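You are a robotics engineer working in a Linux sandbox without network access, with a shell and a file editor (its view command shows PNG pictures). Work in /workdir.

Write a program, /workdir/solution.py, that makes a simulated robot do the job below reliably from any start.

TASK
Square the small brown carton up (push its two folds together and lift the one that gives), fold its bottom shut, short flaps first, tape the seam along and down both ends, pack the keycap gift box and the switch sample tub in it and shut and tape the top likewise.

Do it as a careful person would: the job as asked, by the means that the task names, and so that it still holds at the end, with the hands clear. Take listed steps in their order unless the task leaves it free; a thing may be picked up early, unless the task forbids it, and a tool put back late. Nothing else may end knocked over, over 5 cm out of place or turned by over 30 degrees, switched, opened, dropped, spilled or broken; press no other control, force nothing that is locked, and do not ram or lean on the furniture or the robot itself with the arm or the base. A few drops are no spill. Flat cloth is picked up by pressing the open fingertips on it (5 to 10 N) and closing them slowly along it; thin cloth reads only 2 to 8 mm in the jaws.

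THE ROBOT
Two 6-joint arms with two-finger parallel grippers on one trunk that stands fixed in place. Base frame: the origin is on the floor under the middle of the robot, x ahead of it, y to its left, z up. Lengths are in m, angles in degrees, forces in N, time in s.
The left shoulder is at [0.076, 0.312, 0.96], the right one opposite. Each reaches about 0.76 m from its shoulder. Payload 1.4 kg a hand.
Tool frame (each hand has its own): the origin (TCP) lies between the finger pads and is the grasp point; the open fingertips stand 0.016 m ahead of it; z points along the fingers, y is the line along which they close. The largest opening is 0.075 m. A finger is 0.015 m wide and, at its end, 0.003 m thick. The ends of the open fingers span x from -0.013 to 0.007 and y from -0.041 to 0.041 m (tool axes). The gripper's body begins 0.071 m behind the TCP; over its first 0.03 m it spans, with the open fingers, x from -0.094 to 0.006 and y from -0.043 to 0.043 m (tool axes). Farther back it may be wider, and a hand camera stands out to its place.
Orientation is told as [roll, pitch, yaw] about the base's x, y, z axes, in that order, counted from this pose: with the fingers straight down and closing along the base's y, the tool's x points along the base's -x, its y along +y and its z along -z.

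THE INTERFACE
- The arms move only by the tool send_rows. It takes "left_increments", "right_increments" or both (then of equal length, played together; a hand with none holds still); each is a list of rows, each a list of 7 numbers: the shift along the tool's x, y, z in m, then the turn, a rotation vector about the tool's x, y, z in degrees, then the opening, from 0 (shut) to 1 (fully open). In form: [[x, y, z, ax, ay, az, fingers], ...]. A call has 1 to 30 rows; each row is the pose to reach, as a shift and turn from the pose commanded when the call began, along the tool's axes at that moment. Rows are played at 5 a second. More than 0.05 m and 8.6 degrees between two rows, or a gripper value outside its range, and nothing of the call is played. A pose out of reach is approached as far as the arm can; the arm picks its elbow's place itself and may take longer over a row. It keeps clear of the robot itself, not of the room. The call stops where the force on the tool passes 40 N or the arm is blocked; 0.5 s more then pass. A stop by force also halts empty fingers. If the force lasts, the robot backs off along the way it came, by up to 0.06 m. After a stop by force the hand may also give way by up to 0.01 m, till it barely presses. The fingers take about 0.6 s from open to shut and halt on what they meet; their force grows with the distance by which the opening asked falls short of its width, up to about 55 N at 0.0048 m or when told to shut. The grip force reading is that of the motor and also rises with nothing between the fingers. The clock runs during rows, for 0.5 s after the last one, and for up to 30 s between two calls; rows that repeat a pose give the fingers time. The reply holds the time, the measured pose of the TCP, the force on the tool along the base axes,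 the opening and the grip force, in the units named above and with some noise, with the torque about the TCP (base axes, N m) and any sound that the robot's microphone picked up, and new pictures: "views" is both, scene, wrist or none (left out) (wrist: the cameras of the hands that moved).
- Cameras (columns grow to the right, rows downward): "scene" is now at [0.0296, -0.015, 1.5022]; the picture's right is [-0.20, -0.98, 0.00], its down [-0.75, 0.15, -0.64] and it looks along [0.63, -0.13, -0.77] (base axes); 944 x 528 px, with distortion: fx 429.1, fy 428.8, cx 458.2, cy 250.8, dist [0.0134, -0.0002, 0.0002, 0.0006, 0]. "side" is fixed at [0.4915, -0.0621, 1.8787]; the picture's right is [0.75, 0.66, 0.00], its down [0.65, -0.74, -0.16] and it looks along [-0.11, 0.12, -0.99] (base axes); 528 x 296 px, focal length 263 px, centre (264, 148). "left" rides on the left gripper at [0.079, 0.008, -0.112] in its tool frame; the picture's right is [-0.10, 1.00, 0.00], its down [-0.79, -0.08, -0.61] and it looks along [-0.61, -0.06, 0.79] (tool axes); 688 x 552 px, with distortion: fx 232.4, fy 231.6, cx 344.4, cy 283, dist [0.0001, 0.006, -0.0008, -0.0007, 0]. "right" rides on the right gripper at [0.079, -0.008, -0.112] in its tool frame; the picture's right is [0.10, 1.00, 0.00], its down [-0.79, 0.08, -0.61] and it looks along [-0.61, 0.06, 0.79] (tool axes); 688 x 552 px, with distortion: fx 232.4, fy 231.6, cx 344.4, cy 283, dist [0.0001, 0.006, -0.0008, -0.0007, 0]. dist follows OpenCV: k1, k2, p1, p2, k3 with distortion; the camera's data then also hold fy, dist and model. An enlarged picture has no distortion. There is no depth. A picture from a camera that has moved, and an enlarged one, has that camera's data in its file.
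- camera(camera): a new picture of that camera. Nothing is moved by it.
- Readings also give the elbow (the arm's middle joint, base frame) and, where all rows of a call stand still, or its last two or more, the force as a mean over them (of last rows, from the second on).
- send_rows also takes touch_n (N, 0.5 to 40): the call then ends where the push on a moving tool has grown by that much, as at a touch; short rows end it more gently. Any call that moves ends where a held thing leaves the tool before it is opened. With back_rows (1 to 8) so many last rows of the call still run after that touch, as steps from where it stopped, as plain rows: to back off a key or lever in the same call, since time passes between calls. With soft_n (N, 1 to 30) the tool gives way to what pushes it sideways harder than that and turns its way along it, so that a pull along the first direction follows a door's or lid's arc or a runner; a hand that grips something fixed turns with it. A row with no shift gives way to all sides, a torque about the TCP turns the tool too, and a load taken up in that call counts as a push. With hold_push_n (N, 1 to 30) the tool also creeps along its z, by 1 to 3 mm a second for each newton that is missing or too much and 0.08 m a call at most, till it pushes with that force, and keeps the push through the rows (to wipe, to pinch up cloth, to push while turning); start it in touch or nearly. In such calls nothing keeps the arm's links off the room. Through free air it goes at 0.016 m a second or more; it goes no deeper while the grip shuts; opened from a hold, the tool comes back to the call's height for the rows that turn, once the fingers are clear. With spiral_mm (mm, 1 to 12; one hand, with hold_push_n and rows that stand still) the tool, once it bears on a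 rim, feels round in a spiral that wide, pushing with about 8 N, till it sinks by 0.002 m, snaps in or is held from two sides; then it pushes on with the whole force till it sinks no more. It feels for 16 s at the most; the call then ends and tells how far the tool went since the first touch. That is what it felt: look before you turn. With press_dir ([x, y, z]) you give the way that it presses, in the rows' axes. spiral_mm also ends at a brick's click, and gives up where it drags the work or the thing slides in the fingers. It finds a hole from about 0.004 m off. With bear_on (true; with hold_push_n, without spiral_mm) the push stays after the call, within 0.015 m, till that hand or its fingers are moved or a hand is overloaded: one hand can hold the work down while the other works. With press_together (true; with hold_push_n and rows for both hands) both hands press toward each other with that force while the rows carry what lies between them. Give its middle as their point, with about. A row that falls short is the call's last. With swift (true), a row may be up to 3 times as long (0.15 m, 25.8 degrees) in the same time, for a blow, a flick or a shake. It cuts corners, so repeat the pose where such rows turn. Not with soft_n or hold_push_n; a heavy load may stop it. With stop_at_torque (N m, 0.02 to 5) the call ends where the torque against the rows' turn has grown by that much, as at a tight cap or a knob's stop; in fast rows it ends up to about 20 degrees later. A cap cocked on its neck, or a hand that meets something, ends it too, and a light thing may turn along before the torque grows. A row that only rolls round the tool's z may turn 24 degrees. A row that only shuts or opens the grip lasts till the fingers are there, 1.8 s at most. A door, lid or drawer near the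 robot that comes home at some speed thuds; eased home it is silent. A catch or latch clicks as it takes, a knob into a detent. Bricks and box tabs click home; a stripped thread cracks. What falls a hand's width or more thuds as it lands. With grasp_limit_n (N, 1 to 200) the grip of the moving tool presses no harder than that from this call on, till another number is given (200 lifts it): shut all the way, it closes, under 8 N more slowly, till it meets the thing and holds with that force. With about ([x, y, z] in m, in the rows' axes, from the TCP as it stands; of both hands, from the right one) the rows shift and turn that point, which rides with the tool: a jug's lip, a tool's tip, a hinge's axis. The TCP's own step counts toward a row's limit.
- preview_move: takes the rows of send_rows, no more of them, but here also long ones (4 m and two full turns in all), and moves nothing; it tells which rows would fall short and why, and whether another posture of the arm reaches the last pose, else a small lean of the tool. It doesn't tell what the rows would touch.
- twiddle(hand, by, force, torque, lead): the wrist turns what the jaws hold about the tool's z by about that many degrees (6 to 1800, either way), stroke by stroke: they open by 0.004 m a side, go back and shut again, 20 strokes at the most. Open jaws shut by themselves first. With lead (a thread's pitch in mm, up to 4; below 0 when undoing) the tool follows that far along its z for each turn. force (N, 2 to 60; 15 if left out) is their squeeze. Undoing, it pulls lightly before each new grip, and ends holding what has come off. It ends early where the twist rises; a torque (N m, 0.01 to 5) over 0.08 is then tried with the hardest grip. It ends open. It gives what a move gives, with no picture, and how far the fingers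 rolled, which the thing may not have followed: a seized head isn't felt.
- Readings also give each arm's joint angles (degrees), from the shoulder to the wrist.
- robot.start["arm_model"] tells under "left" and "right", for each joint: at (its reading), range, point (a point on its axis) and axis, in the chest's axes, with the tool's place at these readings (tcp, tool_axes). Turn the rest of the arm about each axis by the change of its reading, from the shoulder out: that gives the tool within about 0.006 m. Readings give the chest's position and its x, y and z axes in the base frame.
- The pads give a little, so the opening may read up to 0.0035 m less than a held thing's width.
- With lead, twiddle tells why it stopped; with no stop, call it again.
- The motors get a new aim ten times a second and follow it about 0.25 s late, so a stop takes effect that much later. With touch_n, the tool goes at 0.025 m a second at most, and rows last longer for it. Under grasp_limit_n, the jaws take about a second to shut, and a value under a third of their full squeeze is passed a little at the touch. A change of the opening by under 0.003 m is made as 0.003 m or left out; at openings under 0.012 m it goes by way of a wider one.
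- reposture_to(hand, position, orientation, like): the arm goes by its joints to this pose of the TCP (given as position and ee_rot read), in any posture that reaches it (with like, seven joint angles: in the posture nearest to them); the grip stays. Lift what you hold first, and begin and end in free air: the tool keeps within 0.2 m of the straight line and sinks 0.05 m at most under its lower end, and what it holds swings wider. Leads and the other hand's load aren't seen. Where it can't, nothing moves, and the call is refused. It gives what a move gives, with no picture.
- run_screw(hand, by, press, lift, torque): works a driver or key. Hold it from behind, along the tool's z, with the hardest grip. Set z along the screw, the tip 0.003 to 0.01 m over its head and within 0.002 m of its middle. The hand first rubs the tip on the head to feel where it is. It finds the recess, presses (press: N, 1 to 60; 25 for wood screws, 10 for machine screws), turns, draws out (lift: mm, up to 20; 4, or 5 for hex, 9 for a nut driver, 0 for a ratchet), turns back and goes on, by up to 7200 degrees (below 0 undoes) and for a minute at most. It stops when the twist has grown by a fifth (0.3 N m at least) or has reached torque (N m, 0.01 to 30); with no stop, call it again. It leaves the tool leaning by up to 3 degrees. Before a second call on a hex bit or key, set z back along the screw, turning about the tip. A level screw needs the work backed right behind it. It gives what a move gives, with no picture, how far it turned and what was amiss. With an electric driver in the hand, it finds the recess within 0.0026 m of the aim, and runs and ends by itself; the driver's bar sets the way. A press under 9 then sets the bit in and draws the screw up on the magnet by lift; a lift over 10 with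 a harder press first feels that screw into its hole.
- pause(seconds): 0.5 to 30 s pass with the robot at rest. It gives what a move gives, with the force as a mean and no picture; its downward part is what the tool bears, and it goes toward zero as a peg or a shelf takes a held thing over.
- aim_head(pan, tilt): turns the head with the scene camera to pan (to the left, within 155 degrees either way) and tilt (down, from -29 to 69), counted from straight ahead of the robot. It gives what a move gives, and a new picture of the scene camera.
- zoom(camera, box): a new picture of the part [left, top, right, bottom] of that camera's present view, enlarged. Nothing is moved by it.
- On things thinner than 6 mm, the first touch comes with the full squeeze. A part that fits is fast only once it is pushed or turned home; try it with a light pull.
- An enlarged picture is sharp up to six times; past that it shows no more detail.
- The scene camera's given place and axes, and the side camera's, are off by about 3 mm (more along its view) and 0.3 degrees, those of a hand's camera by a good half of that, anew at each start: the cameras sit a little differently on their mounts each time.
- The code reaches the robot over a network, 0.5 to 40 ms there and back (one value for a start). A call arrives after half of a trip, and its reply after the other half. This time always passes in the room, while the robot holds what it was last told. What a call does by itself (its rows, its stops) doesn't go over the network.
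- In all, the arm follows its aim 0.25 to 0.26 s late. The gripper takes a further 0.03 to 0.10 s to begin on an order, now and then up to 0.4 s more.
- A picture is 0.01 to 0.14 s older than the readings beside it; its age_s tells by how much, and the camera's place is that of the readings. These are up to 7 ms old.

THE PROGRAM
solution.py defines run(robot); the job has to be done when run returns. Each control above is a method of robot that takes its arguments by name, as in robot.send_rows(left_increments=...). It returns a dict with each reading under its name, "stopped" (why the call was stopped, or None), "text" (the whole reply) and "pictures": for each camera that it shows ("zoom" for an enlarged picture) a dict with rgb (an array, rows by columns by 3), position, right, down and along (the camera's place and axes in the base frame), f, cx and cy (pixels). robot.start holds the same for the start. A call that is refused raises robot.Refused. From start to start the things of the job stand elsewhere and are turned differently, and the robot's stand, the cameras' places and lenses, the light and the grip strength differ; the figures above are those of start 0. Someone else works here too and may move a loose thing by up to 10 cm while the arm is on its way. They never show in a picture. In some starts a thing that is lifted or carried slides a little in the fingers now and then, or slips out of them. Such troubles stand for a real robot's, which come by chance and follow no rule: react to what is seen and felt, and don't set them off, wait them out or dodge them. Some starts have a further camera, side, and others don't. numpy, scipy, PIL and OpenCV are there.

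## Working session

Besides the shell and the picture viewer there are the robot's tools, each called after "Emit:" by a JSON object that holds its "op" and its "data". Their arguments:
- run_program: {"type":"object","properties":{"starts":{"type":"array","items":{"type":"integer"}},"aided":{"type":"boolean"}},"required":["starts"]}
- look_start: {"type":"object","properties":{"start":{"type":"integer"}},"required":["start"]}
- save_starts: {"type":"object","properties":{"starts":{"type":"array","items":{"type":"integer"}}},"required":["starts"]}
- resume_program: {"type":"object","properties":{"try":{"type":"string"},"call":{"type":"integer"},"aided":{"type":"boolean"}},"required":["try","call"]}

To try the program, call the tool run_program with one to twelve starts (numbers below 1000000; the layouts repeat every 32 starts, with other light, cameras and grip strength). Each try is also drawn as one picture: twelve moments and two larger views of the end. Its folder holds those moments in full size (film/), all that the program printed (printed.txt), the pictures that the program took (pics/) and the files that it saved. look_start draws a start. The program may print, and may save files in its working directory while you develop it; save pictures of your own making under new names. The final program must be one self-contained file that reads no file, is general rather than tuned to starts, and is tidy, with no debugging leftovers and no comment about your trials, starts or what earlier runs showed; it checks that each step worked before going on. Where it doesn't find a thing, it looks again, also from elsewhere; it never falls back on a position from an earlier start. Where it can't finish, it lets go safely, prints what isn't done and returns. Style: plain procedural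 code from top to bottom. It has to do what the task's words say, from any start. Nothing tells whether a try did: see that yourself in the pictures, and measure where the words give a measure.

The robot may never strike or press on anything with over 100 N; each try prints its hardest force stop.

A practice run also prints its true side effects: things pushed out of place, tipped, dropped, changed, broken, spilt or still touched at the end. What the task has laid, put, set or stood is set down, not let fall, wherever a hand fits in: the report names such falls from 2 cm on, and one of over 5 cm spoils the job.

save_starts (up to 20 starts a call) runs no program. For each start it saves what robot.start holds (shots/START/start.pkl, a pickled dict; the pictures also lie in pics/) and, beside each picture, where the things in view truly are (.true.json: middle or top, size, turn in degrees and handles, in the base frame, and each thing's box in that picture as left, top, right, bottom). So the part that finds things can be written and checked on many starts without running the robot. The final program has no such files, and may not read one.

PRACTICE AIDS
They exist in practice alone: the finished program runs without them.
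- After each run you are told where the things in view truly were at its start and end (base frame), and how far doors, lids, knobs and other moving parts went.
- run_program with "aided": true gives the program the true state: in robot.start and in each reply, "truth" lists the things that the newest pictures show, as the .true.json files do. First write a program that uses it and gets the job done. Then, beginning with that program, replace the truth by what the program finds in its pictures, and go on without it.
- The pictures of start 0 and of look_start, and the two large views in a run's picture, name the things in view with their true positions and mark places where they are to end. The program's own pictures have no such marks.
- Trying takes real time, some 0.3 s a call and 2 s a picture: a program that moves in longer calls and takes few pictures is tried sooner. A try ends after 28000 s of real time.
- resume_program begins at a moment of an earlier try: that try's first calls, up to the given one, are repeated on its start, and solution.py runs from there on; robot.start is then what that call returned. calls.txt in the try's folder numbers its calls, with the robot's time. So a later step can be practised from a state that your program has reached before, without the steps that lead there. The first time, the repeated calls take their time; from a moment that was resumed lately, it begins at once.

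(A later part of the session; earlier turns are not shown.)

View /workdir/runs/113_start143/film.png

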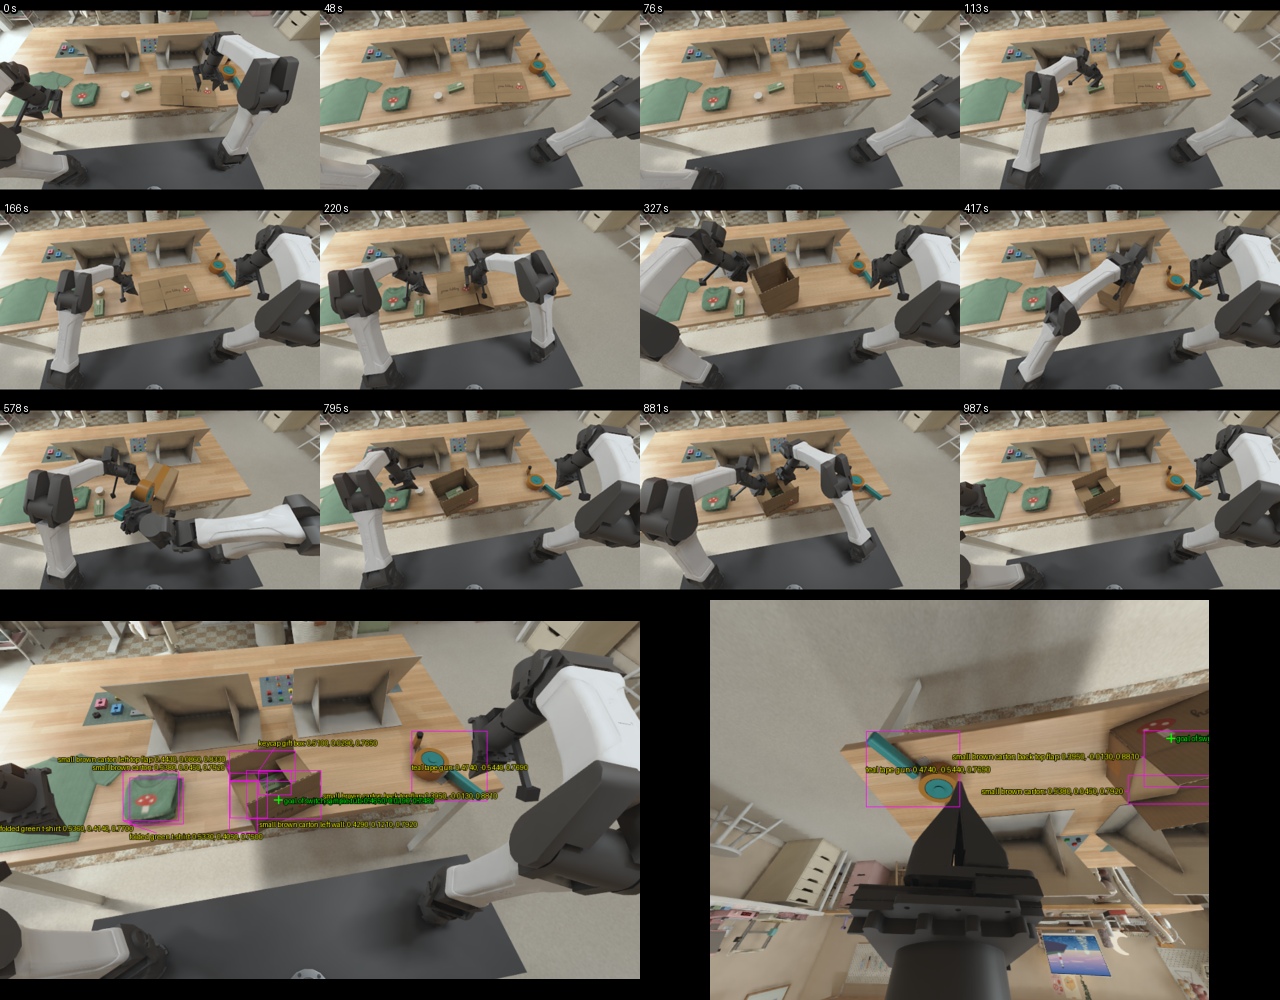

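```bash
cd /workdir/dev; python3 mont.py 113_143 3 420 455_zoom 470_zoom 472_zoom 473_zoom 476_zoom 484_zoom 486_zoom 498_zoom 511_zoom; grep -n "stands up again" -B45 -A12 ../src/c_steps.py | sed -n 1,160p
```

```text
/workdir/runs/113_start143 9 (1260, 696)
454-
455-
456-def break_crease(carton, flap):
457-    """Bends a flap in with the jaws; a push against its fresh crease would shove the carton away or shear it."""
458-    hand, slants, offset = ('right', (36, 40), 0.015) if flap in HANDS else ('left', range(20, 50, 5), 0)
459-    (crease, inward), first = hinge(carton, flap), getattr(carton, flap)
460-    way = 1 if flap in ('near', 'right') else -1
461-
462-    def plan(slant):
463-        grips = [on_flap(crease + offset * heading(carton.yaw) - 0.001 * UP, rz(bearing(way * inward)) @ ry(way * angle), slant)
464-                 for angle in (*np.linspace(first, 44, 8), 44, 34, 27, 20)]
465-        return [shifted(grips[0], back=0.075, opening=0.6), shifted(grips[0], opening=0.6), shifted(grips[0], opening=0.15),
466-                *grips, *(shifted(grips[-1], back=back, opening=0.45) for back in (0, 0, 0.09))]
467-
468-    poses = plan(max(slants, key=lambda slant: min(10, margin(hand, *plan(slant))) - 0.1 * slant))
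469-    travel(hand, poses[0])
470-    check_unmoved('carton')
471-    move({hand: poses[1:3]}, step=0.02)
472-    shut_on(hand, 'the flap', 25, 0.001, 0.008)
473-    move({hand: poses[3:-3]})
474-    move({hand: poses[-3:]}, step=0.025)
475-    S.things['carton'] = changed(carton, **{flap: 20})
476-    stand_by(hand)
477-
478-
479-def broken_in(flaps, **spans):
480-    """The carton as it is seen once these flaps lean inward."""
481-    spans.update(dict.fromkeys(flaps, (-20, 110)))
482-    carton = find('carton', **spans)
483-    for flap in flaps:
484-        if getattr(carton, flap) < 12:
485-            break_crease(carton, flap)
486-            carton = find('carton', **spans)
487-            check(getattr(carton, flap) > 12, f'the {flap} flap did not bend')
488-    return carton
489-
490-
491-def fold_short_flaps():
492-    """Folds the short flaps so far past flat that they stay down."""
493-    drag_to(work_place())
494-    carton = find('carton', left=(-20, 110), right=(-20, 110)) if S.things['carton'].sealed else broken_in(HANDS, shear=(74, 104))
495-    fold_pair(carton, {hand: (hand, 0, (34, 32, 17), (0, 0, 0), 0) for hand in HANDS}, min(158, 152 + 3 * S.tries), 10, 0.05, 3.5)
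496-    S.things['carton'] = changed(carton, left=92, right=92, shear=90)
497-    stand_by(*HANDS)
498-    carton = find('carton', left=(-20, 110), right=(-20, 110))
499:    check(min(carton.left, carton.right) > 84, 'a short flap stands up again')
500-
501-
502-def astride_seam(carton, opening, up=0, force=0):
503-    """The open left fingertips, one on each long flap."""
504-    R = rpy(0, -35, carton.yaw - 90)
505-    tip = at(carton, hinge(carton, 'far')[0][2] + 0.004 + up) + 0.07 * heading(carton.yaw + 90)
506-    return fingertips('left', tip - 0.007 * R[:, 0], R, -force * UP, opening)
507-
508-
509-def beside_seam(carton, up=0, force=0):
510-    """The shut left fingertips on the far long flap, leaning out of the tape gun's way."""
511-    Y = rz(carton.yaw)
```

View /workdir/tmp/m.jpg

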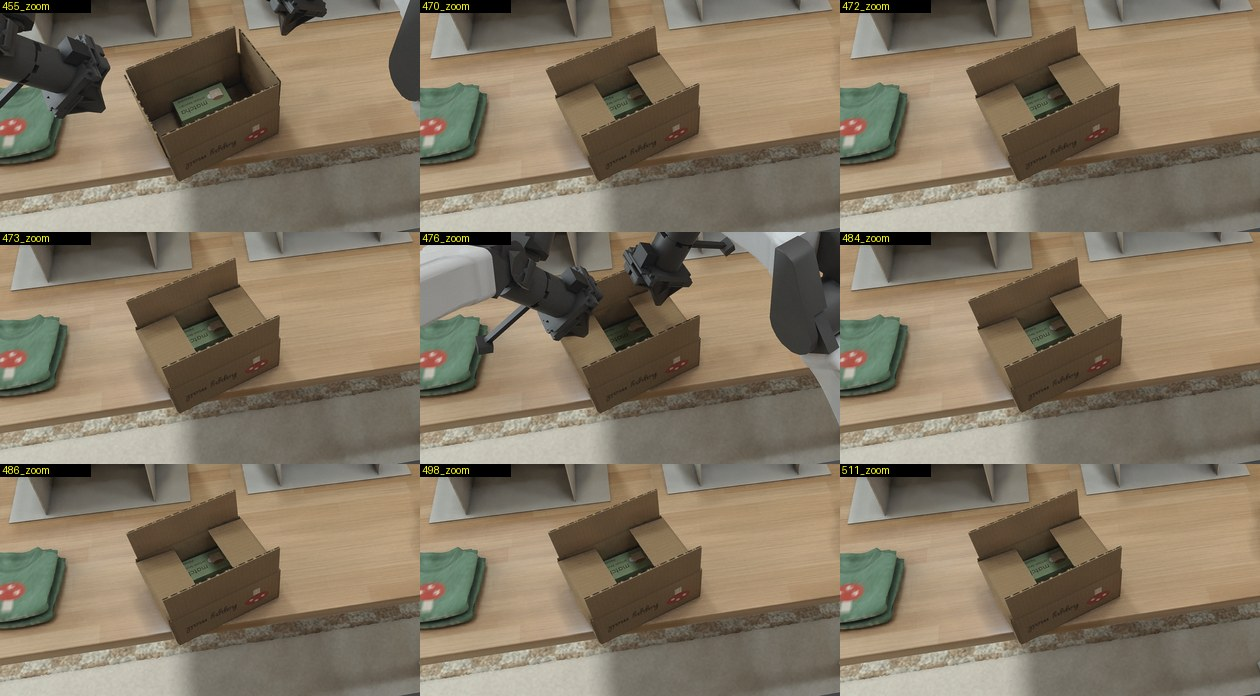

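```bash
cd /workdir/dev; cat refit.py; cat ../src/b_vision.py
```

```text
"""refit.py RUN CALL...: fits again offline with the present code and draws the result"""
from vis import *
from b import rundir
def case(run,n):
    d=rundir(run); L=pickle.load(open(d+'/log.pkl','rb'))[0]; l=[l for l in L if l[0]==n and l[1]=='fit'][0]; S.edge=l[9]
    calls=[x for x in L if x[1] in('zoom','camera','aim_head')]; fs=sorted(f for f in glob.glob(d+'/pics/*.png') if not os.path.basename(f).startswith('000'))
    p=loadpic(fs[len(fs)-len(calls)+[x[0] for x in calls].index(n)][:-4]); p.update(l[8]); p['shown']=cv2.imdecode(l[7],0)
    return p,l
if __name__=='__main__':
    ims=[]
    for a in sys.argv[1:]:
        run,n=a.split(':'); p,l=case(run,int(n)); t0=time.time(); t=fit(studied(p),l[2],l[3],(0.115,0.115),{'tub':0,'gift box':88}.get(l[2],16),l[5])
        print(a,{k:round(float(v),3) for k,v in vars(t).items() if k not in('lying','sealed') and v},round(time.time()-t0,1))
        p['rgb']=(p['rgb']*(0.6+0.4*p['shown'][...,None])).astype(np.uint8); im=draw(p,[(l[2],t)]); u=project(p,at(t,0.8)).astype(int); h=220 if l[2]=='carton' else 150
        im=cv2.copyMakeBorder(im,400,400,400,400,0); u=np.clip(u,0,900)+400; ims.append(cv2.resize(im[u[1]-int(h*.8):u[1]+int(h*.8),u[0]-h:u[0]+h],(440,352)))
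    while len(ims)%3 and len(ims)>3: ims.append(0*ims[0])
    out(np.vstack([np.hstack(ims[i:i+3]) for i in range(0,len(ims),3)]))
# ---------------------------------------------------------------- models of the things

ITEMS = ('gift box', 'tub')
FLAPS = ('far', 'left', 'near', 'right')
ROLLER, ROLL = vec(0.142, -0.050, 0), vec(0.036, 0.009, 0)      # in the gun's axes, from its middle

# Tints, log(red / green) and log(green / blue), counted from the table's, and their spread.
TINTS = {'card': (0.015, 0.05, 0.1), 'green': (-0.26, -0.03, 0.09), 'white': (-0.16, -0.2, 0.07),
         'yellow': (-0.07, 0.28, 0.17), 'teal': (-0.95, -0.2, 0.3)}


def carton_frame(carton):
    """Middle and axes of the carton: x across it, y along it, z toward the flaps being worked on."""
    if carton.lying:
        return at(carton, TABLE + BOARD + 0.075 * sin(carton.shear)), rz(carton.yaw) @ ry(-90)
    return at(carton, TABLE + (0.053 if carton.sealed else 0.1265)), rz(carton.yaw)


def hinge(carton, flap):
    """The middle of a flap's crease and the way toward the carton's inside."""
    middle, M = carton_frame(carton)
    across, s = vec(sin(carton.shear), -cos(carton.shear), 0), 1 if flap in ('far', 'left') else -1
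    if flap in ('far', 'near'):
        return middle + M @ (s * HALF_WIDTH * across + HEIGHT / 2 * UP), -s * M[:, 0]
    return middle + M @ vec(0, s * HALF_LENGTH, HEIGHT / 2 - 0.004), -s * M @ np.cross(UP, across)


def carton_faces(carton):
    """Inner and outer faces of the four walls and the eight flaps."""
    middle, M = carton_frame(carton)
    a, b = 0.075 * vec(sin(carton.shear), -cos(carton.shear), 0), vec(0, 0.11, 0)
    panels = []
    for flap, centre, along in zip(FLAPS, (a, b, -a, -b), (b, -a, -b, a)):
        out = unit(vec(along[1], -along[0], 0))
        centre, crease = centre + BOARD / 2 * out, HEIGHT / 2 - 0.004 * (flap in ('left', 'right'))
        panels.append((centre - crease * UP, along, 2 * crease * UP, out))
        for up, angle in ((UP, getattr(carton, flap)), (-UP, 90 * carton.sealed)):
            c, s = cos(angle), sin(angle)
            panels.append((centre + crease * up, along - 0.0025 * unit(along), 0.076 * (c * up - s * out), c * out + s * up))
    foot, along, rise, out = np.array(panels).transpose(1, 0, 2)
    quads = np.stack([foot - along, foot + along, foot + along + rise, foot - along + rise], axis=1)
    return middle + np.concatenate([quads + s * BOARD / 2 * out[:, None] for s in (1, -1)]) @ M.T


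def disc(middle, radius):
    return [middle + radius * heading(a) for a in np.arange(0, 360, 22.5)]


def tub_outline(tub, eye):
    """The outline of a tub that has fallen over, as a polygon across the line of sight."""
    axis, middle = (UP, 0.021 * UP) if tub.side else (heading(0), 0.026 * UP)
    sight = unit((at(tub, TABLE) - eye) @ rz(tub.yaw) + middle)
    ways = np.array(disc(0, 1)) @ (axes(sight, axis) @ rz(11)).T
    points = np.array([0.025 * unit(way - (way @ axis) * axis) + 0.021 * np.sign(way @ axis) * axis for way in ways])
    return middle + points - np.outer(points @ sight, sight)


def model(name, thing, eye):
    """The thing's faces (flat polygons) and the tint that they should show; its side is 1, -1 if upside down, 0 if lying."""
    if name == 'carton':
        return carton_faces(thing), 'card'
    corners = np.array([[-1, -1, 0], [1, -1, 0], [1, 1, 0], [-1, 1, 0]])
    if name == 'gift box':
        foot = corners * SIZE[name] / 2
        top = foot + SIZE[name][2] * UP
        faces, tint = [top] + [[foot[i - 1], foot[i], top[i], top[i - 1]] for i in range(4)], 'green'
    elif name == 'tub':
        faces, tint = ([disc(SIZE[name][2] * UP, SIZE[name][0] / 2)], 'white') if thing.side > 0 else ([tub_outline(thing, eye)], 'yellow')
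    else:
        grip = vec(-0.0895, -0.0155, 0.046) + corners * vec(0.0635, 0.01, 0)
        handle = np.vstack([np.linspace(grip[i - 1], grip[i], 4, endpoint=False) for i in range(4)])
        hub = disc(ROLL + 0.055 * UP, 0.0375)
        if thing.side < 0:      # upside down, its side plate covers most of the hub
            handle, hub = np.minimum(handle, (-0.037, 1, 0.04)), np.maximum(hub, (-1, 0.024, 0))
        faces, tint = np.array([handle, hub, disc(ROLLER + 0.057 * UP, 0.012)]) * vec(1, thing.side, 1), 'teal'
    return at(thing, TABLE) + np.array(faces) @ rz(thing.yaw).T, tint


# ---------------------------------------------------------------- seeing

def project(picture, points):
    d = points - picture['position']
    depth = np.maximum(d @ picture['along'], 0.01)
    x, y = np.clip(d @ picture['right'] / depth, -4, 4), np.clip(d @ picture['down'] / depth, -4, 4)
    if picture.get('dist') is not None:
        k1, k2, p1, p2, k3 = picture['dist']
        r2 = x * x + y * y
        gain = 1 + r2 * (k1 + r2 * (k2 + r2 * k3))
        x, y = x * gain + 2 * p1 * x * y + p2 * (r2 + 2 * x * x), y * gain + p1 * (r2 + 2 * y * y) + 2 * p2 * x * y
    return np.stack([picture['cx'] + picture['f'] * x, picture['cy'] + picture.get('fy', picture['f']) * y], axis=-1)


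def colours(picture, blur):
    """Brightness and the two tints, as logarithms."""
    red, green, blue = cv2.split(np.log(cv2.GaussianBlur(picture['rgb'].astype(np.float32), (0, 0), blur) + 4))
    return np.dstack([green, red - green, green - blue])


def lookup(image, uv):
    """Row and column of the pixels at uv; what is outside falls on the border."""
    return np.clip(uv[..., 1] + 0.5, 0, image.shape[0] - 1).astype(int), np.clip(uv[..., 0] + 0.5, 0, image.shape[1] - 1).astype(int)


def ground(xs, ys):
    return np.stack(np.meshgrid(xs, ys, [TABLE], indexing='ij'), axis=-1)[:, :, 0]


def studied(picture):
    """Adds to a picture the distance to the next edge of each of 12 directions, and its tints."""
    image = colours(picture, 1.0) * np.float32([1, 2, 2])
    gx, gy = (cv2.Sobel(image, cv2.CV_32F, *d, scale=1 / 8) for d in ((1, 0), (0, 1)))
    c2, s2 = (gx * gx - gy * gy).sum(axis=2), 2 * (gx * gy).sum(axis=2)
    strength, normal = np.hypot(c2, s2)**0.5, np.arctan2(s2, c2) / 2
    low = max(0.006, 2 * np.median(strength))
    edges = cv2.Canny(*(np.int16(4000 * strength * f(normal)) for f in (np.cos, np.sin)), 4000 * low, 8000 * low, L2gradient=True)
    way = np.degrees(normal) + 90
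    distance = [cv2.distanceTransform(np.uint8((edges == 0) | (abs(wrap(way - 15 * k, 180)) > 16)), cv2.DIST_L2, 3) for k in range(12)]
    tint = colours(picture, 2.0)[..., 1:]
    table = lookup(tint, project(picture, ground(S.edge + np.arange(0.02, FREE_DEPTH, 0.01), np.arange(-0.5, 0.4, 0.01))))
    wood = tint[table][(tint[table] > 0.06).all(axis=2) & (picture['shown'][table] > 0)]
    check(len(wood) > 10, 'the table is not to be seen')
    return {**picture, 'distance': np.dstack(distance), 'tint': tint - np.median(wood, axis=0)}


def likeness(picture, tint):
    """From -1 to 1: how well each pixel matches a tint."""
    if tint not in picture:
        d = picture['tint'] - np.float32(TINTS[tint][:2])
        picture[tint] = 2 * np.exp(-(d * d).sum(axis=2) / TINTS[tint][2]**2 / 2) - 1
    return picture[tint]


def samples(picture, faces, reach):
    """Visible points of the faces' edges (with direction and length) and insides (with area), in pixels."""
    eye, middle = picture['position'], faces.mean(axis=1)
    k = (np.arange(32 // faces.shape[1]) + 0.5)[:, None] / (32 // faces.shape[1])
    rim = faces[:, :, None] + k * (np.roll(faces, -1, axis=1) - faces)[:, :, None]
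    points = np.stack([middle[:, None, None] + part * (rim - middle[:, None, None]) for part in (1, 0.5, 0.87)])
    corner = project(picture, faces) @ [1, 1j]
    side = np.roll(corner, -1, axis=1) - corner
    area = abs(((corner - corner.mean(axis=1, keepdims=True)).conj() * side).imag) / 4
    rays = (points - eye).reshape(-1, 3)
    normal = np.cross(faces[:, 0] - middle, faces[:, 1] - middle)
    behind = abs(rays @ normal.T) > 1.001 * abs(((middle - eye) * normal).sum(axis=1))
    turn = (rays @ np.cross(faces - eye, np.roll(faces, -1, axis=1) - eye).transpose(1, 2, 0)) > 0
    seen = ~(behind & (turn.all(axis=0) | ~turn.any(axis=0))).any(axis=1).reshape(points.shape[:-1])
    side, area = (np.repeat(v[..., None] / len(k), len(k), axis=2) for v in (side, area))
    rim, side = rim[seen[0]], side[seen[0]] + 1e-6
    # Edges that fall on one another in the picture count as one.
    spot, length = np.complex64(project(picture, rim) @ [1, 1j]), abs(side)
    back = np.complex64(length / side)
    off = (spot - spot[:, None]) * back[:, None]
    i, j = np.nonzero((abs(off.imag) < 2.5 * reach) & (abs(off.real) < length.max(initial=0)))
    shared = np.clip((length[i] + length[j]) / 2 - abs(off.real[i, j]), 0, np.minimum(length[i], length[j]))
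    crowd = np.bincount(i, shared / (1 + (off.imag[i, j] / reach)**4) * (abs((back[i] / back[j]).imag) < 0.3), len(rim)) / length
    way = np.round(np.angle(side, deg=True) / 15).astype(int) % 12
    return (rim, way, length / crowd), (points[1:][seen[1:]], np.stack([area, area])[seen[1:]])


def agreement(picture, name, thing, reach, shifts=np.zeros((1, 3))):
    """For each shift of the thing: a score, the share that is in view, and how well its edges and its tint fit."""
    faces, tint = model(name, thing, picture['position'])
    (rim, way, length), (inside, area) = samples(picture, faces, reach)
    rim, inside = (lookup(picture['rgb'], project(picture, points + shifts[:, None])) for points in (rim, inside))
    on_rim, on_face = picture['shown'][rim] * length, picture['shown'][inside] * area
    edges = (on_rim / (1 + (picture['distance'][(*rim, way)] / reach)**2)).sum(axis=1)
    colour = (on_face * likeness(picture, tint)[inside]).sum(axis=1)
    on_rim, on_face = on_rim.sum(axis=1) + 1, on_face.sum(axis=1) + 1
    score = edges - 0.3 * on_rim + 1.5 * colour / np.sqrt(area.sum())
    return score, on_rim / length.sum(), edges / on_rim, (1 + colour / on_face) / 2


def altered(thing, key, value):
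    """The thing with one measure changed; the shear leaves the upper wall, which is best seen, in its place."""
    slide = 0.075 * (cos(value) - cos(thing.shear)) if key == 'shear' else 0
    x, y, _ = at(thing, 0) + slide * heading(thing.yaw + 90)
    return changed(thing, **{'x': x, 'y': y, key: value})


def refined(picture, name, thing, free, reaches):
    """Climbs to the best values of the thing's free measures."""
    pixel = np.linalg.norm(at(thing, TABLE) - picture['position']) / picture['f']
    lever = {'x': 1, 'y': 1, 'yaw': np.radians(SIZE.get(name, (0.25,))[0] / 2)}
    for reach in reaches:
        best = agreement(picture, name, thing, reach)[0][0]
        for _ in range(6):
            before = best
            for key in free:
                step = 0.4 * reach * pixel / lever.get(key, np.radians(FLAP))
                for s in (step, -step):
                    trial = altered(thing, key, getattr(thing, key) + s)
                    score = agreement(picture, name, trial, reach)[0][0]
                    if score > best:
                        thing, best = trial, score
                        break
            if best == before:
                break
    score, in_view, edges, colour = (v[0] for v in agreement(picture, name, thing, 2))
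    return changed(thing, score=score, in_view=in_view, edges=edges, colour=colour)


def fit(picture, name, guess, window, turn, spans={}):
    """The thing's best pose within a window (x, y) and a turn of the guess; spans has its other measures' ranges."""
    pixel = np.linalg.norm(at(guess, TABLE) - picture['position']) / picture['f']
    pitch = 0.01 if name == 'carton' else 0.006
    shifts = ground(*(np.arange(-(w // pitch), w // pitch + 1) * pitch for w in window)).reshape(-1, 3) * vec(1, 1, 0)
    trials = []
    shapes = [guess] + [changed(guess, shear=shear) for shear in np.arange(*spans.get('shear', (0, 0)), 8)]
    for shape, by in itertools.product(shapes, np.linspace(-turn, turn, 1 + 2 * int(turn / (8 if name == 'gift box' else 4)))):
        scores = agreement(picture, name, changed(shape, yaw=guess.yaw + by), 0.7 * pitch / pixel, shifts)[0]
        x, y, _ = at(guess, 0) + shifts[scores.argmax()]
        trials.append(changed(shape, x=x, y=y, yaw=guess.yaw + by, score=scores.max()))
    pose = ('x', 'y') + ('yaw',) * (turn > 0) + ('shear',) * ('shear' in spans)
    trials = [refined(picture, name, trial, pose, (5, 3)) for trial in sorted(trials, key=lambda t: -t.score)[:4]]
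    thing = max(trials, key=lambda t: t.score)
    for reach in (4, 2):
        for key, (low, high) in spans.items():
            trials = [altered(thing, key, value) for value in np.arange(low, high, reach)]
            thing = max(trials + [thing], key=lambda t: agreement(picture, name, t, reach)[0][0])
        thing = refined(picture, name, thing, dict.fromkeys(pose + tuple(spans)), (reach, reach / 2))
    return thing


def plain_to_see(name, thing):
    edges, colour = (0.38, 0.45) if name == 'carton' else (0.6, max(0.05, 0.93 - thing.edges))
    return thing.in_view > 0.4 and thing.edges > edges and thing.colour > colour


def table_edge(picture):
    """How far ahead the table begins: the farthest long step from its dark side up to its top."""
    xs = np.arange(0.2, 0.5, 0.001)
    light = colours(picture, 1.0)[lookup(picture['rgb'], project(picture, ground(xs, np.arange(-0.5, 0.5, 0.01))))][..., 0]
    steps = np.flatnonzero(np.percentile(light[6:] - light[:-6], 55, axis=1) > 0.25)
    check(len(steps), "the table's edge is not to be seen")
    return xs[steps[-1]]


def scene_picture(point, half):
    """An enlarged picture of the scene camera that reaches so far to either side of the point."""
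    height, width = S.head['rgb'].shape[:2]
    dx = min(width / 2, half * S.head['f'] / np.linalg.norm(point - S.head['position']))
    span = vec(dx, dx * height / width)
    middle = np.clip(project(S.head, point), span, vec(width, height) - span)
    picture = call('zoom', camera='scene', box=np.r_[middle - span, middle + span].tolist())['pictures']['zoom']
    shown = np.pad(np.ones(np.array(picture['rgb'].shape[:2]) - 6, np.uint8), 3)
    for hand in HANDS:
        arm = balls(hand, (*tool(hand), S.opening[hand]))
        spots = project(picture, arm[:, :3]).astype(np.int32)
        radii = (arm[:, 3] + 0.006) * picture['f'] / np.linalg.norm(arm[:, :3] - picture['position'], axis=1)
        cv2.fillConvexPoly(shown, cv2.convexHull(spots[:24]), 0)
        for spot, radius in zip(spots.tolist(), radii):
            cv2.circle(shown, spot, int(radius), 0, -1)
    return {**picture, 'shown': shown}


def wrist_picture(hand):
    """A picture of the hand's camera; what the hand itself covers does not count as shown."""
    picture = call('camera', camera=hand)['pictures'][hand]
    v, u = np.indices(np.array(picture['rgb'].shape[:2]) - 6)
    shown = (v < 235) | (abs(u - 344) > np.interp(v, [235, 350, 440, 470], [100, 215, 200, 140]))
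    return {**picture, 'shown': np.pad(np.uint8(shown), 3), 'reading': reading(hand)}


def corrected(hand, picture, slack=np.zeros(6)):
    """A wrist camera's picture with the camera where it truly was."""
    (p0, R0), error = picture['reading'], S.error[hand]
    p, R = pose_at(hand, drawn_angles(hand, p0, R0))
    p, R = p + slack[:3] + R @ error[9:12], turn_by(slack[3:] + np.r_[error[12:], 0]) @ R
    turned = {key: R @ R0.T @ picture[key] for key in ('right', 'down', 'along')}
    return {**picture, **turned, 'position': p + R @ R0.T @ (picture['position'] - p0), 'tool': p}


def is_round(name, thing):
    return name == 'tub' and thing.side != 0


def sighting(name, hand=None, turn=16, **spans):
    """The thing as the scene camera or a hand's camera shows it near where it is believed to be, else None."""
    guess = S.things[name]
    picture = corrected(hand, wrist_picture(hand)) if hand else scene_picture(at(guess, TABLE + 0.05), 0.42)
    thing = fit(studied(picture), name, guess, (0.115, 0.115), 0 if is_round(name, guess) else 88 if name in ITEMS else turn, spans)
    return thing if plain_to_see(name, thing) else None


def fallen(name):
    """The gun or an item wherever it has fallen, however turned and on whichever side, else None."""
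    middle = vec(S.edge + 0.22, -0.35 if name == 'gun' else 0.15, TABLE)
    picture = studied(scene_picture(middle, 0.6))
    ways = {'gun': itertools.product((0, 180), (1, -1)), 'tub': ((0, 1), (0, -1), (0, 0)), 'gift box': ((0, 1),)}[name]
    guesses = (SimpleNamespace(x=middle[0], y=middle[1], yaw=yaw, side=side) for yaw, side in ways)
    things = (fit(picture, name, guess, (0.25, 0.35), 0 if is_round(name, guess) else 88) for guess in guesses)
    things = [thing for thing in things if plain_to_see(name, thing)]
    return max(things, key=lambda thing: thing.score * (1 if thing.side else 0.8), default=None)


def find(name, **spans):
    """Looks for a thing with the scene camera; failing that, again with the arms away, then with a hand's camera."""
    thing = sighting(name, **spans)
    if thing is None or thing.in_view < 0.6:
        park(*HANDS)
        thing = sighting(name, turn=48, **spans)
    if name != 'carton' and (thing is None or thing.edges < 0.68):
        thing = fallen(name)
    if thing is None:
        hand = HANDS[int(S.things[name].y < 0)]
        way = bearing(at(S.things[name], 0) - shoulder(hand))
        travel(hand, (shoulder(hand) + 0.27 * heading(way) + 0.05 * UP, rpy(0, -8, way), S.opening[hand]))
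        thing = sighting(name, hand, turn=48, **spans)
    check(thing, f'the {name} is not to be seen')
    S.things[name] = thing
    return thing


def seen_inside(carton, name, guess):
    """An item on the open carton's floor, as the scene camera shows it between the flaps, else None."""
    picture = studied(scene_picture(at(carton, TABLE + 0.05), 0.42))
    mouth = project(picture, carton_faces(carton)[1:12:3, 2:].reshape(-1, 3)).astype(np.int32)
    picture['shown'] &= cv2.erode(cv2.fillConvexPoly(np.zeros_like(picture['shown']), cv2.convexHull(mouth), 1), np.ones((17, 17), np.uint8))
    picture['position'] = picture['position'] - 2 * BOARD * UP
    thing = max((fit(picture, name, guess, window, 8) for window in ((0, 0), (0.04, 0.04))), key=lambda thing: thing.edges)
    return thing if plain_to_see(name, thing) or thing.in_view > 0.25 and thing.edges > 0.8 else None


def recognise(*guesses):
    """Which of several guesses at the carton's shape and place the scene camera bears out best."""
    picture = studied(scene_picture(at(guesses[0], TABLE + 0.05), 0.42))
    S.things['carton'] = max((fit(picture, 'carton', guess, (0.115, 0.115), 24) for guess in guesses), key=lambda thing: thing.edges)
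    return S.things['carton']


def apart(a, b):
    return np.hypot(a.x - b.x, a.y - b.y)


def check_unmoved(name):
    thing = sighting(name)
    if thing and apart(thing, S.things[name]) > 0.012:
        S.things[name] = thing
        raise Trouble(f'the {name} has been moved')


# ---------------------------------------------------------------- calibrating the arms

def from_above(picture, points):
    """The picture laid onto a grid of points, and where it has something to show."""
    uv, rays = project(picture, points), points - picture['position']
    shown = (picture['shown'][lookup(picture['rgb'], uv)] > 0) & (-rays[..., 2] > 0.3 * np.linalg.norm(rays, axis=2))
    return cv2.remap(picture['colours'], np.float32(uv), None, cv2.INTER_LINEAR) * np.float32([1, 3, 2]), shown


def detail(image, shown):
    """The image's detail of a few pixels' size, with its contrast evened out."""
    weight = np.float32(shown)[..., None]

    def blur(a, size):
        a, w = (cv2.GaussianBlur(b, (0, 0), size).reshape(b.shape) for b in (a * weight, weight))
        return a / (w + 1e-4)

    band = blur(image, 1.6) - blur(image, 5)
    return band / np.sqrt(blur((band * band).sum(axis=2, keepdims=True), 7) + 0.0004)


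def mismatch(view, points, seen, shown):
    """Normal equations for the shift and turn that lay a wrist picture on the scene camera's, and how well they match."""
    image, both = from_above(view, points)
    both &= shown
    a, b = detail(seen, both), detail(image, both)
    use = cv2.erode(np.uint8(both), np.ones((5, 5), np.uint8)) > 0
    use[1::2] = False
    slope = np.stack(np.gradient(a + b, axis=(0, 1)), axis=3)[use] / (2 * (points[1, 0, 0] - points[0, 0, 0]))
    rays = (points[use] - view['position'])[:, None]
    moved = np.eye(6)[:, :3] + np.cross(np.radians(np.eye(6)[:, 3:]), (points[use] - view['tool'])[:, None])
    weight = 0.6 / (1 + cv2.GaussianBlur(((a - b)**2).sum(axis=2), (0, 0), 4)[use, None] / 0.3)
    J = (weight[..., None] * slope @ (moved - rays * moved[..., 2:] / rays[..., 2:])[..., :2].transpose(0, 2, 1)).reshape(-1, 6)
    a, b = a[use], b[use]
    return J.T @ J, J.T @ (weight * (b - a)).ravel(), (a * b).sum() / np.sqrt((a * a).sum() * (b * b).sum() + 1e-9)


def solve_error(hand, views, scene):
    """Finds the arm's error: joint offsets, shift, the camera's shift on its mount and a common tilt of the views.

    Each view has some slack of its own besides. Gives how well the pictures then match."""
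    carton = S.things['carton']
    prior = 1 / np.repeat([0.7, 2.5, 4, 0.012, 0.002, 0.4], [3, 2, 1, 3, 3, 2])**2
    firmness, slack = np.diag(1 / np.repeat([0.001, 0.25], 3)**2), np.zeros((len(views), 6))
    links = [np.c_[jacobian(hand, drawn_angles(hand, *view['reading'])), np.eye(6)[:, :3],
                   np.eye(6)[:, :3] @ view['reading'][1], np.eye(6)[:, 3:5]] for view in views]
    views, scene = [{**view, 'colours': colours(view, 0.6)} for view in views], {**scene, 'colours': colours(scene, 1.2)}
    for pitch in (0.012, 0.008, 0.005, 0.003, 0.002, 0.0013):
        points = ground(np.arange(S.edge - 0.04, S.edge + FREE_DEPTH, pitch), carton.y + np.arange(-0.3, 0.36, pitch))
        x, y, _ = ((points - at(carton, 0)) @ rz(carton.yaw)).transpose(2, 0, 1)
        on_carton = (abs(x) < 0.127) & (abs(y) < 0.186)
        points[..., 2] += on_carton * np.interp(y, [0.035, 0.185], [0.0125, 0.007])
        seen, shown = from_above(scene, points)
        shown &= on_carton | (points[..., 0] > S.edge + 0.004)
        for _ in range(8):
            H, g, match = map(np.array, zip(*(mismatch(corrected(hand, view, own), points, seen, shown)
                                              for view, own in zip(views, slack))))
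            give, pull, T = np.linalg.inv(H + firmness), g - slack @ firmness, np.array(links)
            step = np.linalg.solve(np.einsum('vij,vik->jk', T, (H - H @ give @ H) @ T) + np.diag(prior),
                                   np.einsum('vij,vi->j', T, g - (H @ give @ pull[..., None])[..., 0]) - prior * S.error[hand])
            slack += (give @ (pull[..., None] - H @ T @ step[:, None]))[..., 0]
            S.error[hand] = S.error[hand] + step
            if abs(step[:6]).max() < 25 * pitch:
                break
    return np.median(match)


def viewpoints(hand, count=8):
    """Poses, as unlike as may be, from which the hand's camera sees most of the flat carton."""
    carton, chance, poses = S.things['carton'], np.random.default_rng(0), []
    marks = at(carton, TABLE) + ground([-0.125, 0, 0.125], np.linspace(-0.185, 0.185, 5))[..., :2] @ rz(carton.yaw)[:, :2].T
    obstacles, other_arm = blocks(), balls(other(hand), aim_of(other(hand)))
    for _ in range(4000):
        p = chance.uniform((0.25, -0.3, 0.82), (0.5, 0.15, 1.0))
        R = rpy(chance.uniform(-45, 45), chance.uniform(-45, 10), bearing(p - shoulder(hand))) @ rz(chance.uniform(-100, 100))
        x, y, z = ((marks.reshape(-1, 3) - p) @ R - vec(0.079, 0, -0.112)).dot(ry(-37.6)).T
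        if len(poses) < 50 and ((abs(y) < 1.4 * z) & (x < 1.1 * z) & (x > -0.2 * z - 0.5 * abs(y))).sum() > 8 and margin(hand, (p, R)) > 8:
            arm = balls(hand, (p, R, 1))
            if min(gap_between(arm, other_arm), *(gap_to_block(arm, *block) for block in obstacles)) > 0.06:
                poses.append((p, R, 1))
    check(len(poses) > count, f'the {hand} hand has no view of the carton')
    q = np.array([angles(hand, pose) for pose in poses])
    unlike, chosen = np.linalg.norm((q[:, None] - q) * vec(2, 1.5, 1.5, 1, 1, 0.6), axis=2), [0]
    while len(chosen) < count:
        chosen.append(unlike[chosen].min(axis=0).argmax())
    return [poses[i] for i in sorted(chosen, key=lambda i: q[i, 5])]
```

```bash
cd /workdir/dev; cat vis.py | head -60; cat ../runs/113_start143/pics/470_zoom.json; sed -n 1,20p ../runs/113_start143/calls.txt | cut -c1-200; tail -75 ../runs/113_start143/calls.txt | cut -c1-160
```

```text
import sys,time,glob,os,pickle,json,numpy as np,cv2
_src=''.join(open(f'/workdir/src/{f}.py').read() for f in ('a_base','b_vision'))
exec(compile(_src,'src','exec'))
from off import loadpic,rundir,out
np.set_printoptions(precision=3,suppress=True,linewidth=200)
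NS=SimpleNamespace
def draw(p,items,k=1):
    im=cv2.resize(p['rgb'],None,fx=k,fy=k,interpolation=cv2.INTER_CUBIC) if k!=1 else p['rgb'].copy()
    for name,t in items:
        for u in project(p,samples(p,model(name,t,p['position'])[0],1)[0][0]): cv2.circle(im,tuple(((u+0.5)*k-0.5).round().astype(int)),1,(0,0,255),-1)
    return im
{"position": [0.0219, -0.0119, 1.4919], "right": [-0.1724, -0.985, 0.0], "down": [-0.8353, 0.1462, -0.53], "along": [0.5221, -0.0914, -0.848], "f": 926.9, "cx": 603.0, "cy": 254.6, "age_s": 0.126}1 2.4 s send_rows
2 4.9 s send_rows
3 6.0 s aim_head
4 6.0 s zoom
5 20.1 s send_rows
6 20.1 s camera
7 22.4 s send_rows
8 22.5 s camera
9 25.4 s send_rows
10 25.4 s camera
11 28.2 s send_rows
12 28.2 s camera
13 31.2 s send_rows
14 31.2 s camera
15 36.5 s send_rows
16 36.5 s camera
17 39.0 s send_rows
18 39.0 s camera
19 41.0 s send_rows
20 41.0 s camera
388 789.8 s zoom
389 791.5 s zoom
390 795.0 s send_rows
391 795.0 s camera
392 796.0 s send_rows
393 796.0 s camera
394 799.2 s send_rows
395 802.0 s send_rows
396 803.3 s send_rows
397 810.2 s send_rows
398 810.2 s zoom
399 814.9 s send_rows
400 816.0 s send_rows
401 816.9 s send_rows
402 820.6 s send_rows
403 823.9 s send_rows
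404 823.9 s zoom
405 825.2 s zoom
406 829.9 s send_rows
407 834.0 s send_rows
408 834.0 s zoom
409 836.3 s send_rows
410 837.2 s send_rows
411 838.4 s send_rows
412 839.3 s send_rows
413 840.2 s send_rows
414 841.1 s send_rows
415 842.1 s send_rows
416 843.0 s send_rows
417 846.4 s send_rows
418 856.9 s pause
419 859.9 s send_rows
420 862.8 s send_rows
421 867.0 s send_rows
422 867.0 s zoom
423 870.6 s pause
424 870.6 s zoom
425 871.6 s zoom
426 875.6 s send_rows
427 879.7 s send_rows
428 879.7 s zoom
429 881.4 s send_rows
430 884.6 s send_rows
431 895.1 s pause
432 898.1 s send_rows
433 901.0 s send_rows
434 905.2 s send_rows
435 905.2 s zoom
436 909.1 s pause
437 909.1 s zoom
438 910.0 s zoom
439 914.1 s send_rows
440 918.3 s send_rows
441 918.3 s zoom
442 920.1 s send_rows
443 923.5 s send_rows
444 934.0 s pause
445 937.0 s send_rows
446 940.0 s send_rows
447 944.1 s send_rows
448 944.1 s zoom
449 948.0 s pause
450 948.0 s zoom
451 948.9 s zoom
452 953.2 s send_rows
453 957.3 s send_rows
454 957.4 s zoom
455 959.2 s send_rows
456 962.3 s send_rows
457 972.9 s pause
458 975.9 s send_rows
459 978.9 s send_rows
460 983.0 s send_rows
461 983.0 s zoom
462 986.8 s pause
```

```bash
cd /workdir/dev; sed -n 330,600p ../src/c_steps.py
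```

```text
    carton = find('carton', far=(-20, 20))
    goal = changed(carton, **work_place(), lying=False, far=0, near=0)
    start, end = hinge(carton, 'far')[0], hinge(goal, 'far')[0]

    def plan(slant, bend):
        M = rz(carton.yaw) @ ry(bend - 90)
        grip = on_flap(start + 0.001 * UP, M, slant, 0.2)
        astride = shifted(grip, min(0, 0.024 - FLAP * sin(bend)) * M[:, 0], opening=1)
        swing = []
        for k in np.linspace(0, 1, 9):
            M = rz(carton.yaw + k * (goal.yaw - carton.yaw)) @ ry((1 - k) * (bend - 90))
            lowest = min((M @ vec(x, 0, z))[2] for x in (0, -0.15) for z in (TABLE - end[2], FLAP))
            x, y, _ = start + k * (end - start)
            swing.append(on_flap(vec(x, y, TABLE + 0.05 - lowest), M, slant))
        return [shifted(astride, 0.018 * UP, 0.075), shifted(astride, back=0.055), astride, grip, *swing,
                *(on_flap(end + up * UP, rz(goal.yaw) @ ry(angle), slant) for up, angle in ((0.035, 0), (0, 18)))]

    def worth(style):
        poses = plan(*style)
        room = min(clearance('left', pose, but=S.things) for pose in poses[:5])
        return min(12, margin('left', *poses)) + 1000 * min(room, 0.02) - 0.05 * style[0] - 0.15 * style[1]

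    poses = plan(*max(itertools.product(range(30, 51, 5), range(10, 40, 4)), key=worth))
    stand_by('right')
    travel('left', poses[0])
    check_unmoved('carton')
    move({'left': poses[1:3]}, step=0.02)
    send({'left': [shifted(poses[2], k * (poses[3][0] - poses[2][0]), opening=1 - 0.85 * k) for k in np.linspace(0.2, 1, 5)]})
    shut_on('left', 'the flap', 20, 0.001, 0.025)
    take_along('left', 'carton', corners_of('carton'))
    move({'left': poses[4:-1]}, step=0.02)
    check(holds('left'), 'the flap has slipped out')
    S.things['carton'] = goal
    lower('left', 0.06)
    # The carton's weight has bent the flap inward, where it would be in the short flaps' way.
    p, R, _ = aim_of('left')
    bent, free = ((end + Q @ (p - end), Q @ R, 0) for Q in (turn_by(angle * heading(goal.yaw + 90)) for angle in (18, 3)))
    move({'left': [bent]}, turn=4)
    release('left', 0.5)
    move({'left': [shifted(free, opening=0.8), shifted(free, back=0.075, opening=0.8)]})
    stand_by('left')


def drag_to(place):
    """Takes the standing carton by a long flap and brings it to another place."""
    carton = find('carton', far=(-20, 20), near=(-20, 20))
    if apart(carton, SimpleNamespace(**place)) < 0.02 and abs(carton.yaw - place['yaw']) < 6:
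        return
    stages = [changed(carton, **{key: getattr(carton, key) + k * (place[key] - getattr(carton, key)) for key in place})
              for k in np.linspace(0, 1, 5)]
    lift = (0.002 if carton.sealed else 0.012) * UP

    def plan(flap, slant):
        grips = [on_flap(hinge(stage, flap)[0] - 0.001 * UP, rz(stage.yaw), slant) for stage in stages]
        return [shifted(grips[0], back=0.075, opening=0.8), shifted(grips[0], opening=0.8), *(shifted(grip, lift) for grip in grips),
                grips[-1], shifted(grips[-1], back=0.09, opening=0.8)]

    options = [(flap, slant) for flap in ('far', 'near') for slant in (25, 30, 35, 40, 45)]
    poses = plan(*max(options, key=lambda o: min(10, margin('left', *plan(*o))) - 0.1 * o[1] - max(10, getattr(carton, o[0]))))
    stand_by('right')
    travel('left', poses[0])
    check_unmoved('carton')
    move({'left': poses[1:2]}, step=0.02)
    shut_on('left', 'the flap', 25, 0.001, 0.008)
    take_along('left', 'carton', corners_of('carton'))
    move({'left': poses[2:-1]}, step=0.012, turn=4)
    S.things['carton'] = stages[-1]
    release('left', 0.8)
    move({'left': poses[-1:]}, step=0.025)
    stand_by('left')
    carton = find('carton', far=(-20, 20), near=(-20, 20))
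    check(apart(carton, stages[-1]) < 0.025 and abs(carton.yaw - place['yaw']) < 8, 'the carton did not come along')


def turn_for_taping():
    drag_to(taping_place())


# ---------------------------------------------------------------- folding the flaps

def on_fold(hand, carton, style, angle, radius, out=0, force=0):
    """Shut fingertips on the outside of a flap that stands at this angle."""
    flap, offset, leans, sides, turn = style
    crease, inward = hinge(carton, flap)
    along, normal = np.cross(UP, inward), sin(angle) * UP - cos(angle) * inward
    lean, side = (np.tan(np.radians(np.interp(angle, [0, 90, 150], values))) for values in (leans, sides))
    tip = crease + offset * along + radius * (sin(angle) * inward + cos(angle) * UP) + out * normal
    R = leaned(hand, tip, axes(lean * inward + side * along - UP, rz(turn) @ -inward), 14)
    tip += (0.002 + 0.01 * abs(R[:, 0] @ normal) + 0.002 * abs(R[:, 1] @ normal)) * normal + 0.003 * R[:, 0]
    return fingertips(hand, tip, R, -force * normal)


def fold_pair(carton, styles, top, hold, radius, force, steadying=()):
    """Both hands fold two facing flaps at once, so that the pushes cancel; a steadying hand pushes on its wall instead."""
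    rest, first = max(30, top - 90), min(getattr(carton, style[0]) for style in styles.values())
    lead = dict.fromkeys(HANDS, 0)

    def pose(hand, angle, out=0, push=0):
        if hand in steadying:
            return on_fold(hand, carton, styles[hand], 0, -0.015, out, push * cos(angle))
        fold = on_fold(hand, carton, styles[hand], angle, np.interp(angle, [30, 90], [radius + 0.005, radius]), out, push)
        return shifted(fold, lead[hand] * np.interp(angle, [70, 110], [1, 0]) * (push > 0) * hinge(carton, styles[hand][0])[1])

    def push_through(angles):
        move({hand: [pose(hand, angle, push=force * np.interp(angle, [first, first + 20], [0, 1])) for angle in angles] for hand in HANDS})

    for hand in HANDS:
        travel(hand, on_fold(hand, carton, styles[hand], first, 0.1 if first < 30 else 0.055, 0.035))
    check_unmoved('carton')
    move({hand: [on_fold(hand, carton, styles[hand], first, 0.06, 0.025), pose(hand, first, 0.01)] for hand in HANDS}, step=0.02)
    angle = first
    while angle < 68:
        push_through([angle + 5, angle + 10])
        angle += 10
        # A hand that stays behind would slide down its flap, so it is given a lead.
        for hand in HANDS:
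            p, R, _ = pose(hand, angle)
            miss = (p + 0.016 * R[:, 2] - tip_of(hand)) @ hinge(carton, styles[hand][0])[1]
            lead[hand] = np.clip(lead[hand] + miss, -0.01, 0.025)
    push_through(np.arange(top, angle, -6)[::-1])
    if hold:
        call('pause', seconds=hold)
    move({hand: [pose(hand, top + k * (rest - top), 0.015 * k) for k in np.linspace(0, 1, 10)]
          + [on_fold(hand, carton, styles[hand], rest, 0.065, 0.045)] for hand in HANDS})


def break_crease(carton, flap):
    """Bends a flap in with the jaws; a push against its fresh crease would shove the carton away or shear it."""
    hand, slants, offset = ('right', (36, 40), 0.015) if flap in HANDS else ('left', range(20, 50, 5), 0)
    (crease, inward), first = hinge(carton, flap), getattr(carton, flap)
    way = 1 if flap in ('near', 'right') else -1

    def plan(slant):
        grips = [on_flap(crease + offset * heading(carton.yaw) - 0.001 * UP, rz(bearing(way * inward)) @ ry(way * angle), slant)
                 for angle in (*np.linspace(first, 44, 8), 44, 34, 27, 20)]
        return [shifted(grips[0], back=0.075, opening=0.6), shifted(grips[0], opening=0.6), shifted(grips[0], opening=0.15),
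                *grips, *(shifted(grips[-1], back=back, opening=0.45) for back in (0, 0, 0.09))]

    poses = plan(max(slants, key=lambda slant: min(10, margin(hand, *plan(slant))) - 0.1 * slant))
    travel(hand, poses[0])
    check_unmoved('carton')
    move({hand: poses[1:3]}, step=0.02)
    shut_on(hand, 'the flap', 25, 0.001, 0.008)
    move({hand: poses[3:-3]})
    move({hand: poses[-3:]}, step=0.025)
    S.things['carton'] = changed(carton, **{flap: 20})
    stand_by(hand)


def broken_in(flaps, **spans):
    """The carton as it is seen once these flaps lean inward."""
    spans.update(dict.fromkeys(flaps, (-20, 110)))
    carton = find('carton', **spans)
    for flap in flaps:
        if getattr(carton, flap) < 12:
            break_crease(carton, flap)
            carton = find('carton', **spans)
            check(getattr(carton, flap) > 12, f'the {flap} flap did not bend')
    return carton


def fold_short_flaps():
    """Folds the short flaps so far past flat that they stay down."""
    drag_to(work_place())
    carton = find('carton', left=(-20, 110), right=(-20, 110)) if S.things['carton'].sealed else broken_in(HANDS, shear=(74, 104))
    fold_pair(carton, {hand: (hand, 0, (34, 32, 17), (0, 0, 0), 0) for hand in HANDS}, min(158, 152 + 3 * S.tries), 10, 0.05, 3.5)
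    S.things['carton'] = changed(carton, left=92, right=92, shear=90)
    stand_by(*HANDS)
    carton = find('carton', left=(-20, 110), right=(-20, 110))
    check(min(carton.left, carton.right) > 84, 'a short flap stands up again')


def astride_seam(carton, opening, up=0, force=0):
    """The open left fingertips, one on each long flap."""
    R = rpy(0, -35, carton.yaw - 90)
    tip = at(carton, hinge(carton, 'far')[0][2] + 0.004 + up) + 0.07 * heading(carton.yaw + 90)
    return fingertips('left', tip - 0.007 * R[:, 0], R, -force * UP, opening)


def beside_seam(carton, up=0, force=0):
    """The shut left fingertips on the far long flap, leaning out of the tape gun's way."""
    Y = rz(carton.yaw)
    z = unit(Y @ vec(-1.6, -1, -1))
    R = axes(z, np.cross(Y[:, 0], z))
    return fingertips('left', at(carton, hinge(carton, 'far')[0][2] + 0.002 + up) + Y @ vec(0.058, 0.07, 0), R, -force * UP)


def fold_long_flaps():
    """Folds the long flaps in so far that they stay half shut; gives the carton as it is then seen."""
    if S.tries % 2 and min(S.things['carton'].far, S.things['carton'].near) < 25:
        turn_for_taping()
    carton = broken_in(('near', 'far'))
    styles = {'left': ('far', -0.015, (15, 12, 0), (40, 30, 0), 90), 'right': ('near', -0.015, (18, 14, 0), (0, 0, 0), -90)}
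    # The empty carton is too light to have both folded at once.
    for flaps in [('near', 'far')] if carton.sealed else [('near',), ('far',)]:
        flaps = [flap for flap in flaps if getattr(carton, flap) < 33]
        if flaps:
            fold_pair(carton, styles, 88, 0, 0.048, 5.5, [hand for hand in HANDS if styles[hand][0] not in flaps])
            S.things['carton'] = changed(carton, **dict.fromkeys(flaps, 42))
            stand_by(*HANDS)
            carton = find('carton', far=(-20, 95), near=(-20, 95))
            check(min(getattr(carton, flap) for flap in flaps) > 33, 'a long flap did not fold')
    return carton


def hold_shut(carton):
    """Presses the long flaps down with the left hand, and leaves it there."""
    travel('left', astride_seam(carton, 1, 0.065))
    check_unmoved('carton')
    move({'left': [astride_seam(carton, 1, 0, 9), astride_seam(carton, 0.5, 0, 9)]}, step=0.006)
    move({'left': [astride_seam(carton, 0.5, -0.004, 16)]}, step=0.005)
    S.things['carton'] = changed(carton, far=85, near=85)
    check(tip_of('left')[2] < hinge(carton, 'far')[0][2] + 0.014, 'the long flaps do not shut')
    S.things['carton'] = changed(sighting('carton', turn=8) or carton, far=90, near=90)
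    check(apart(S.things['carton'], carton) < 0.012, 'the carton has slid away under the fingers')
```

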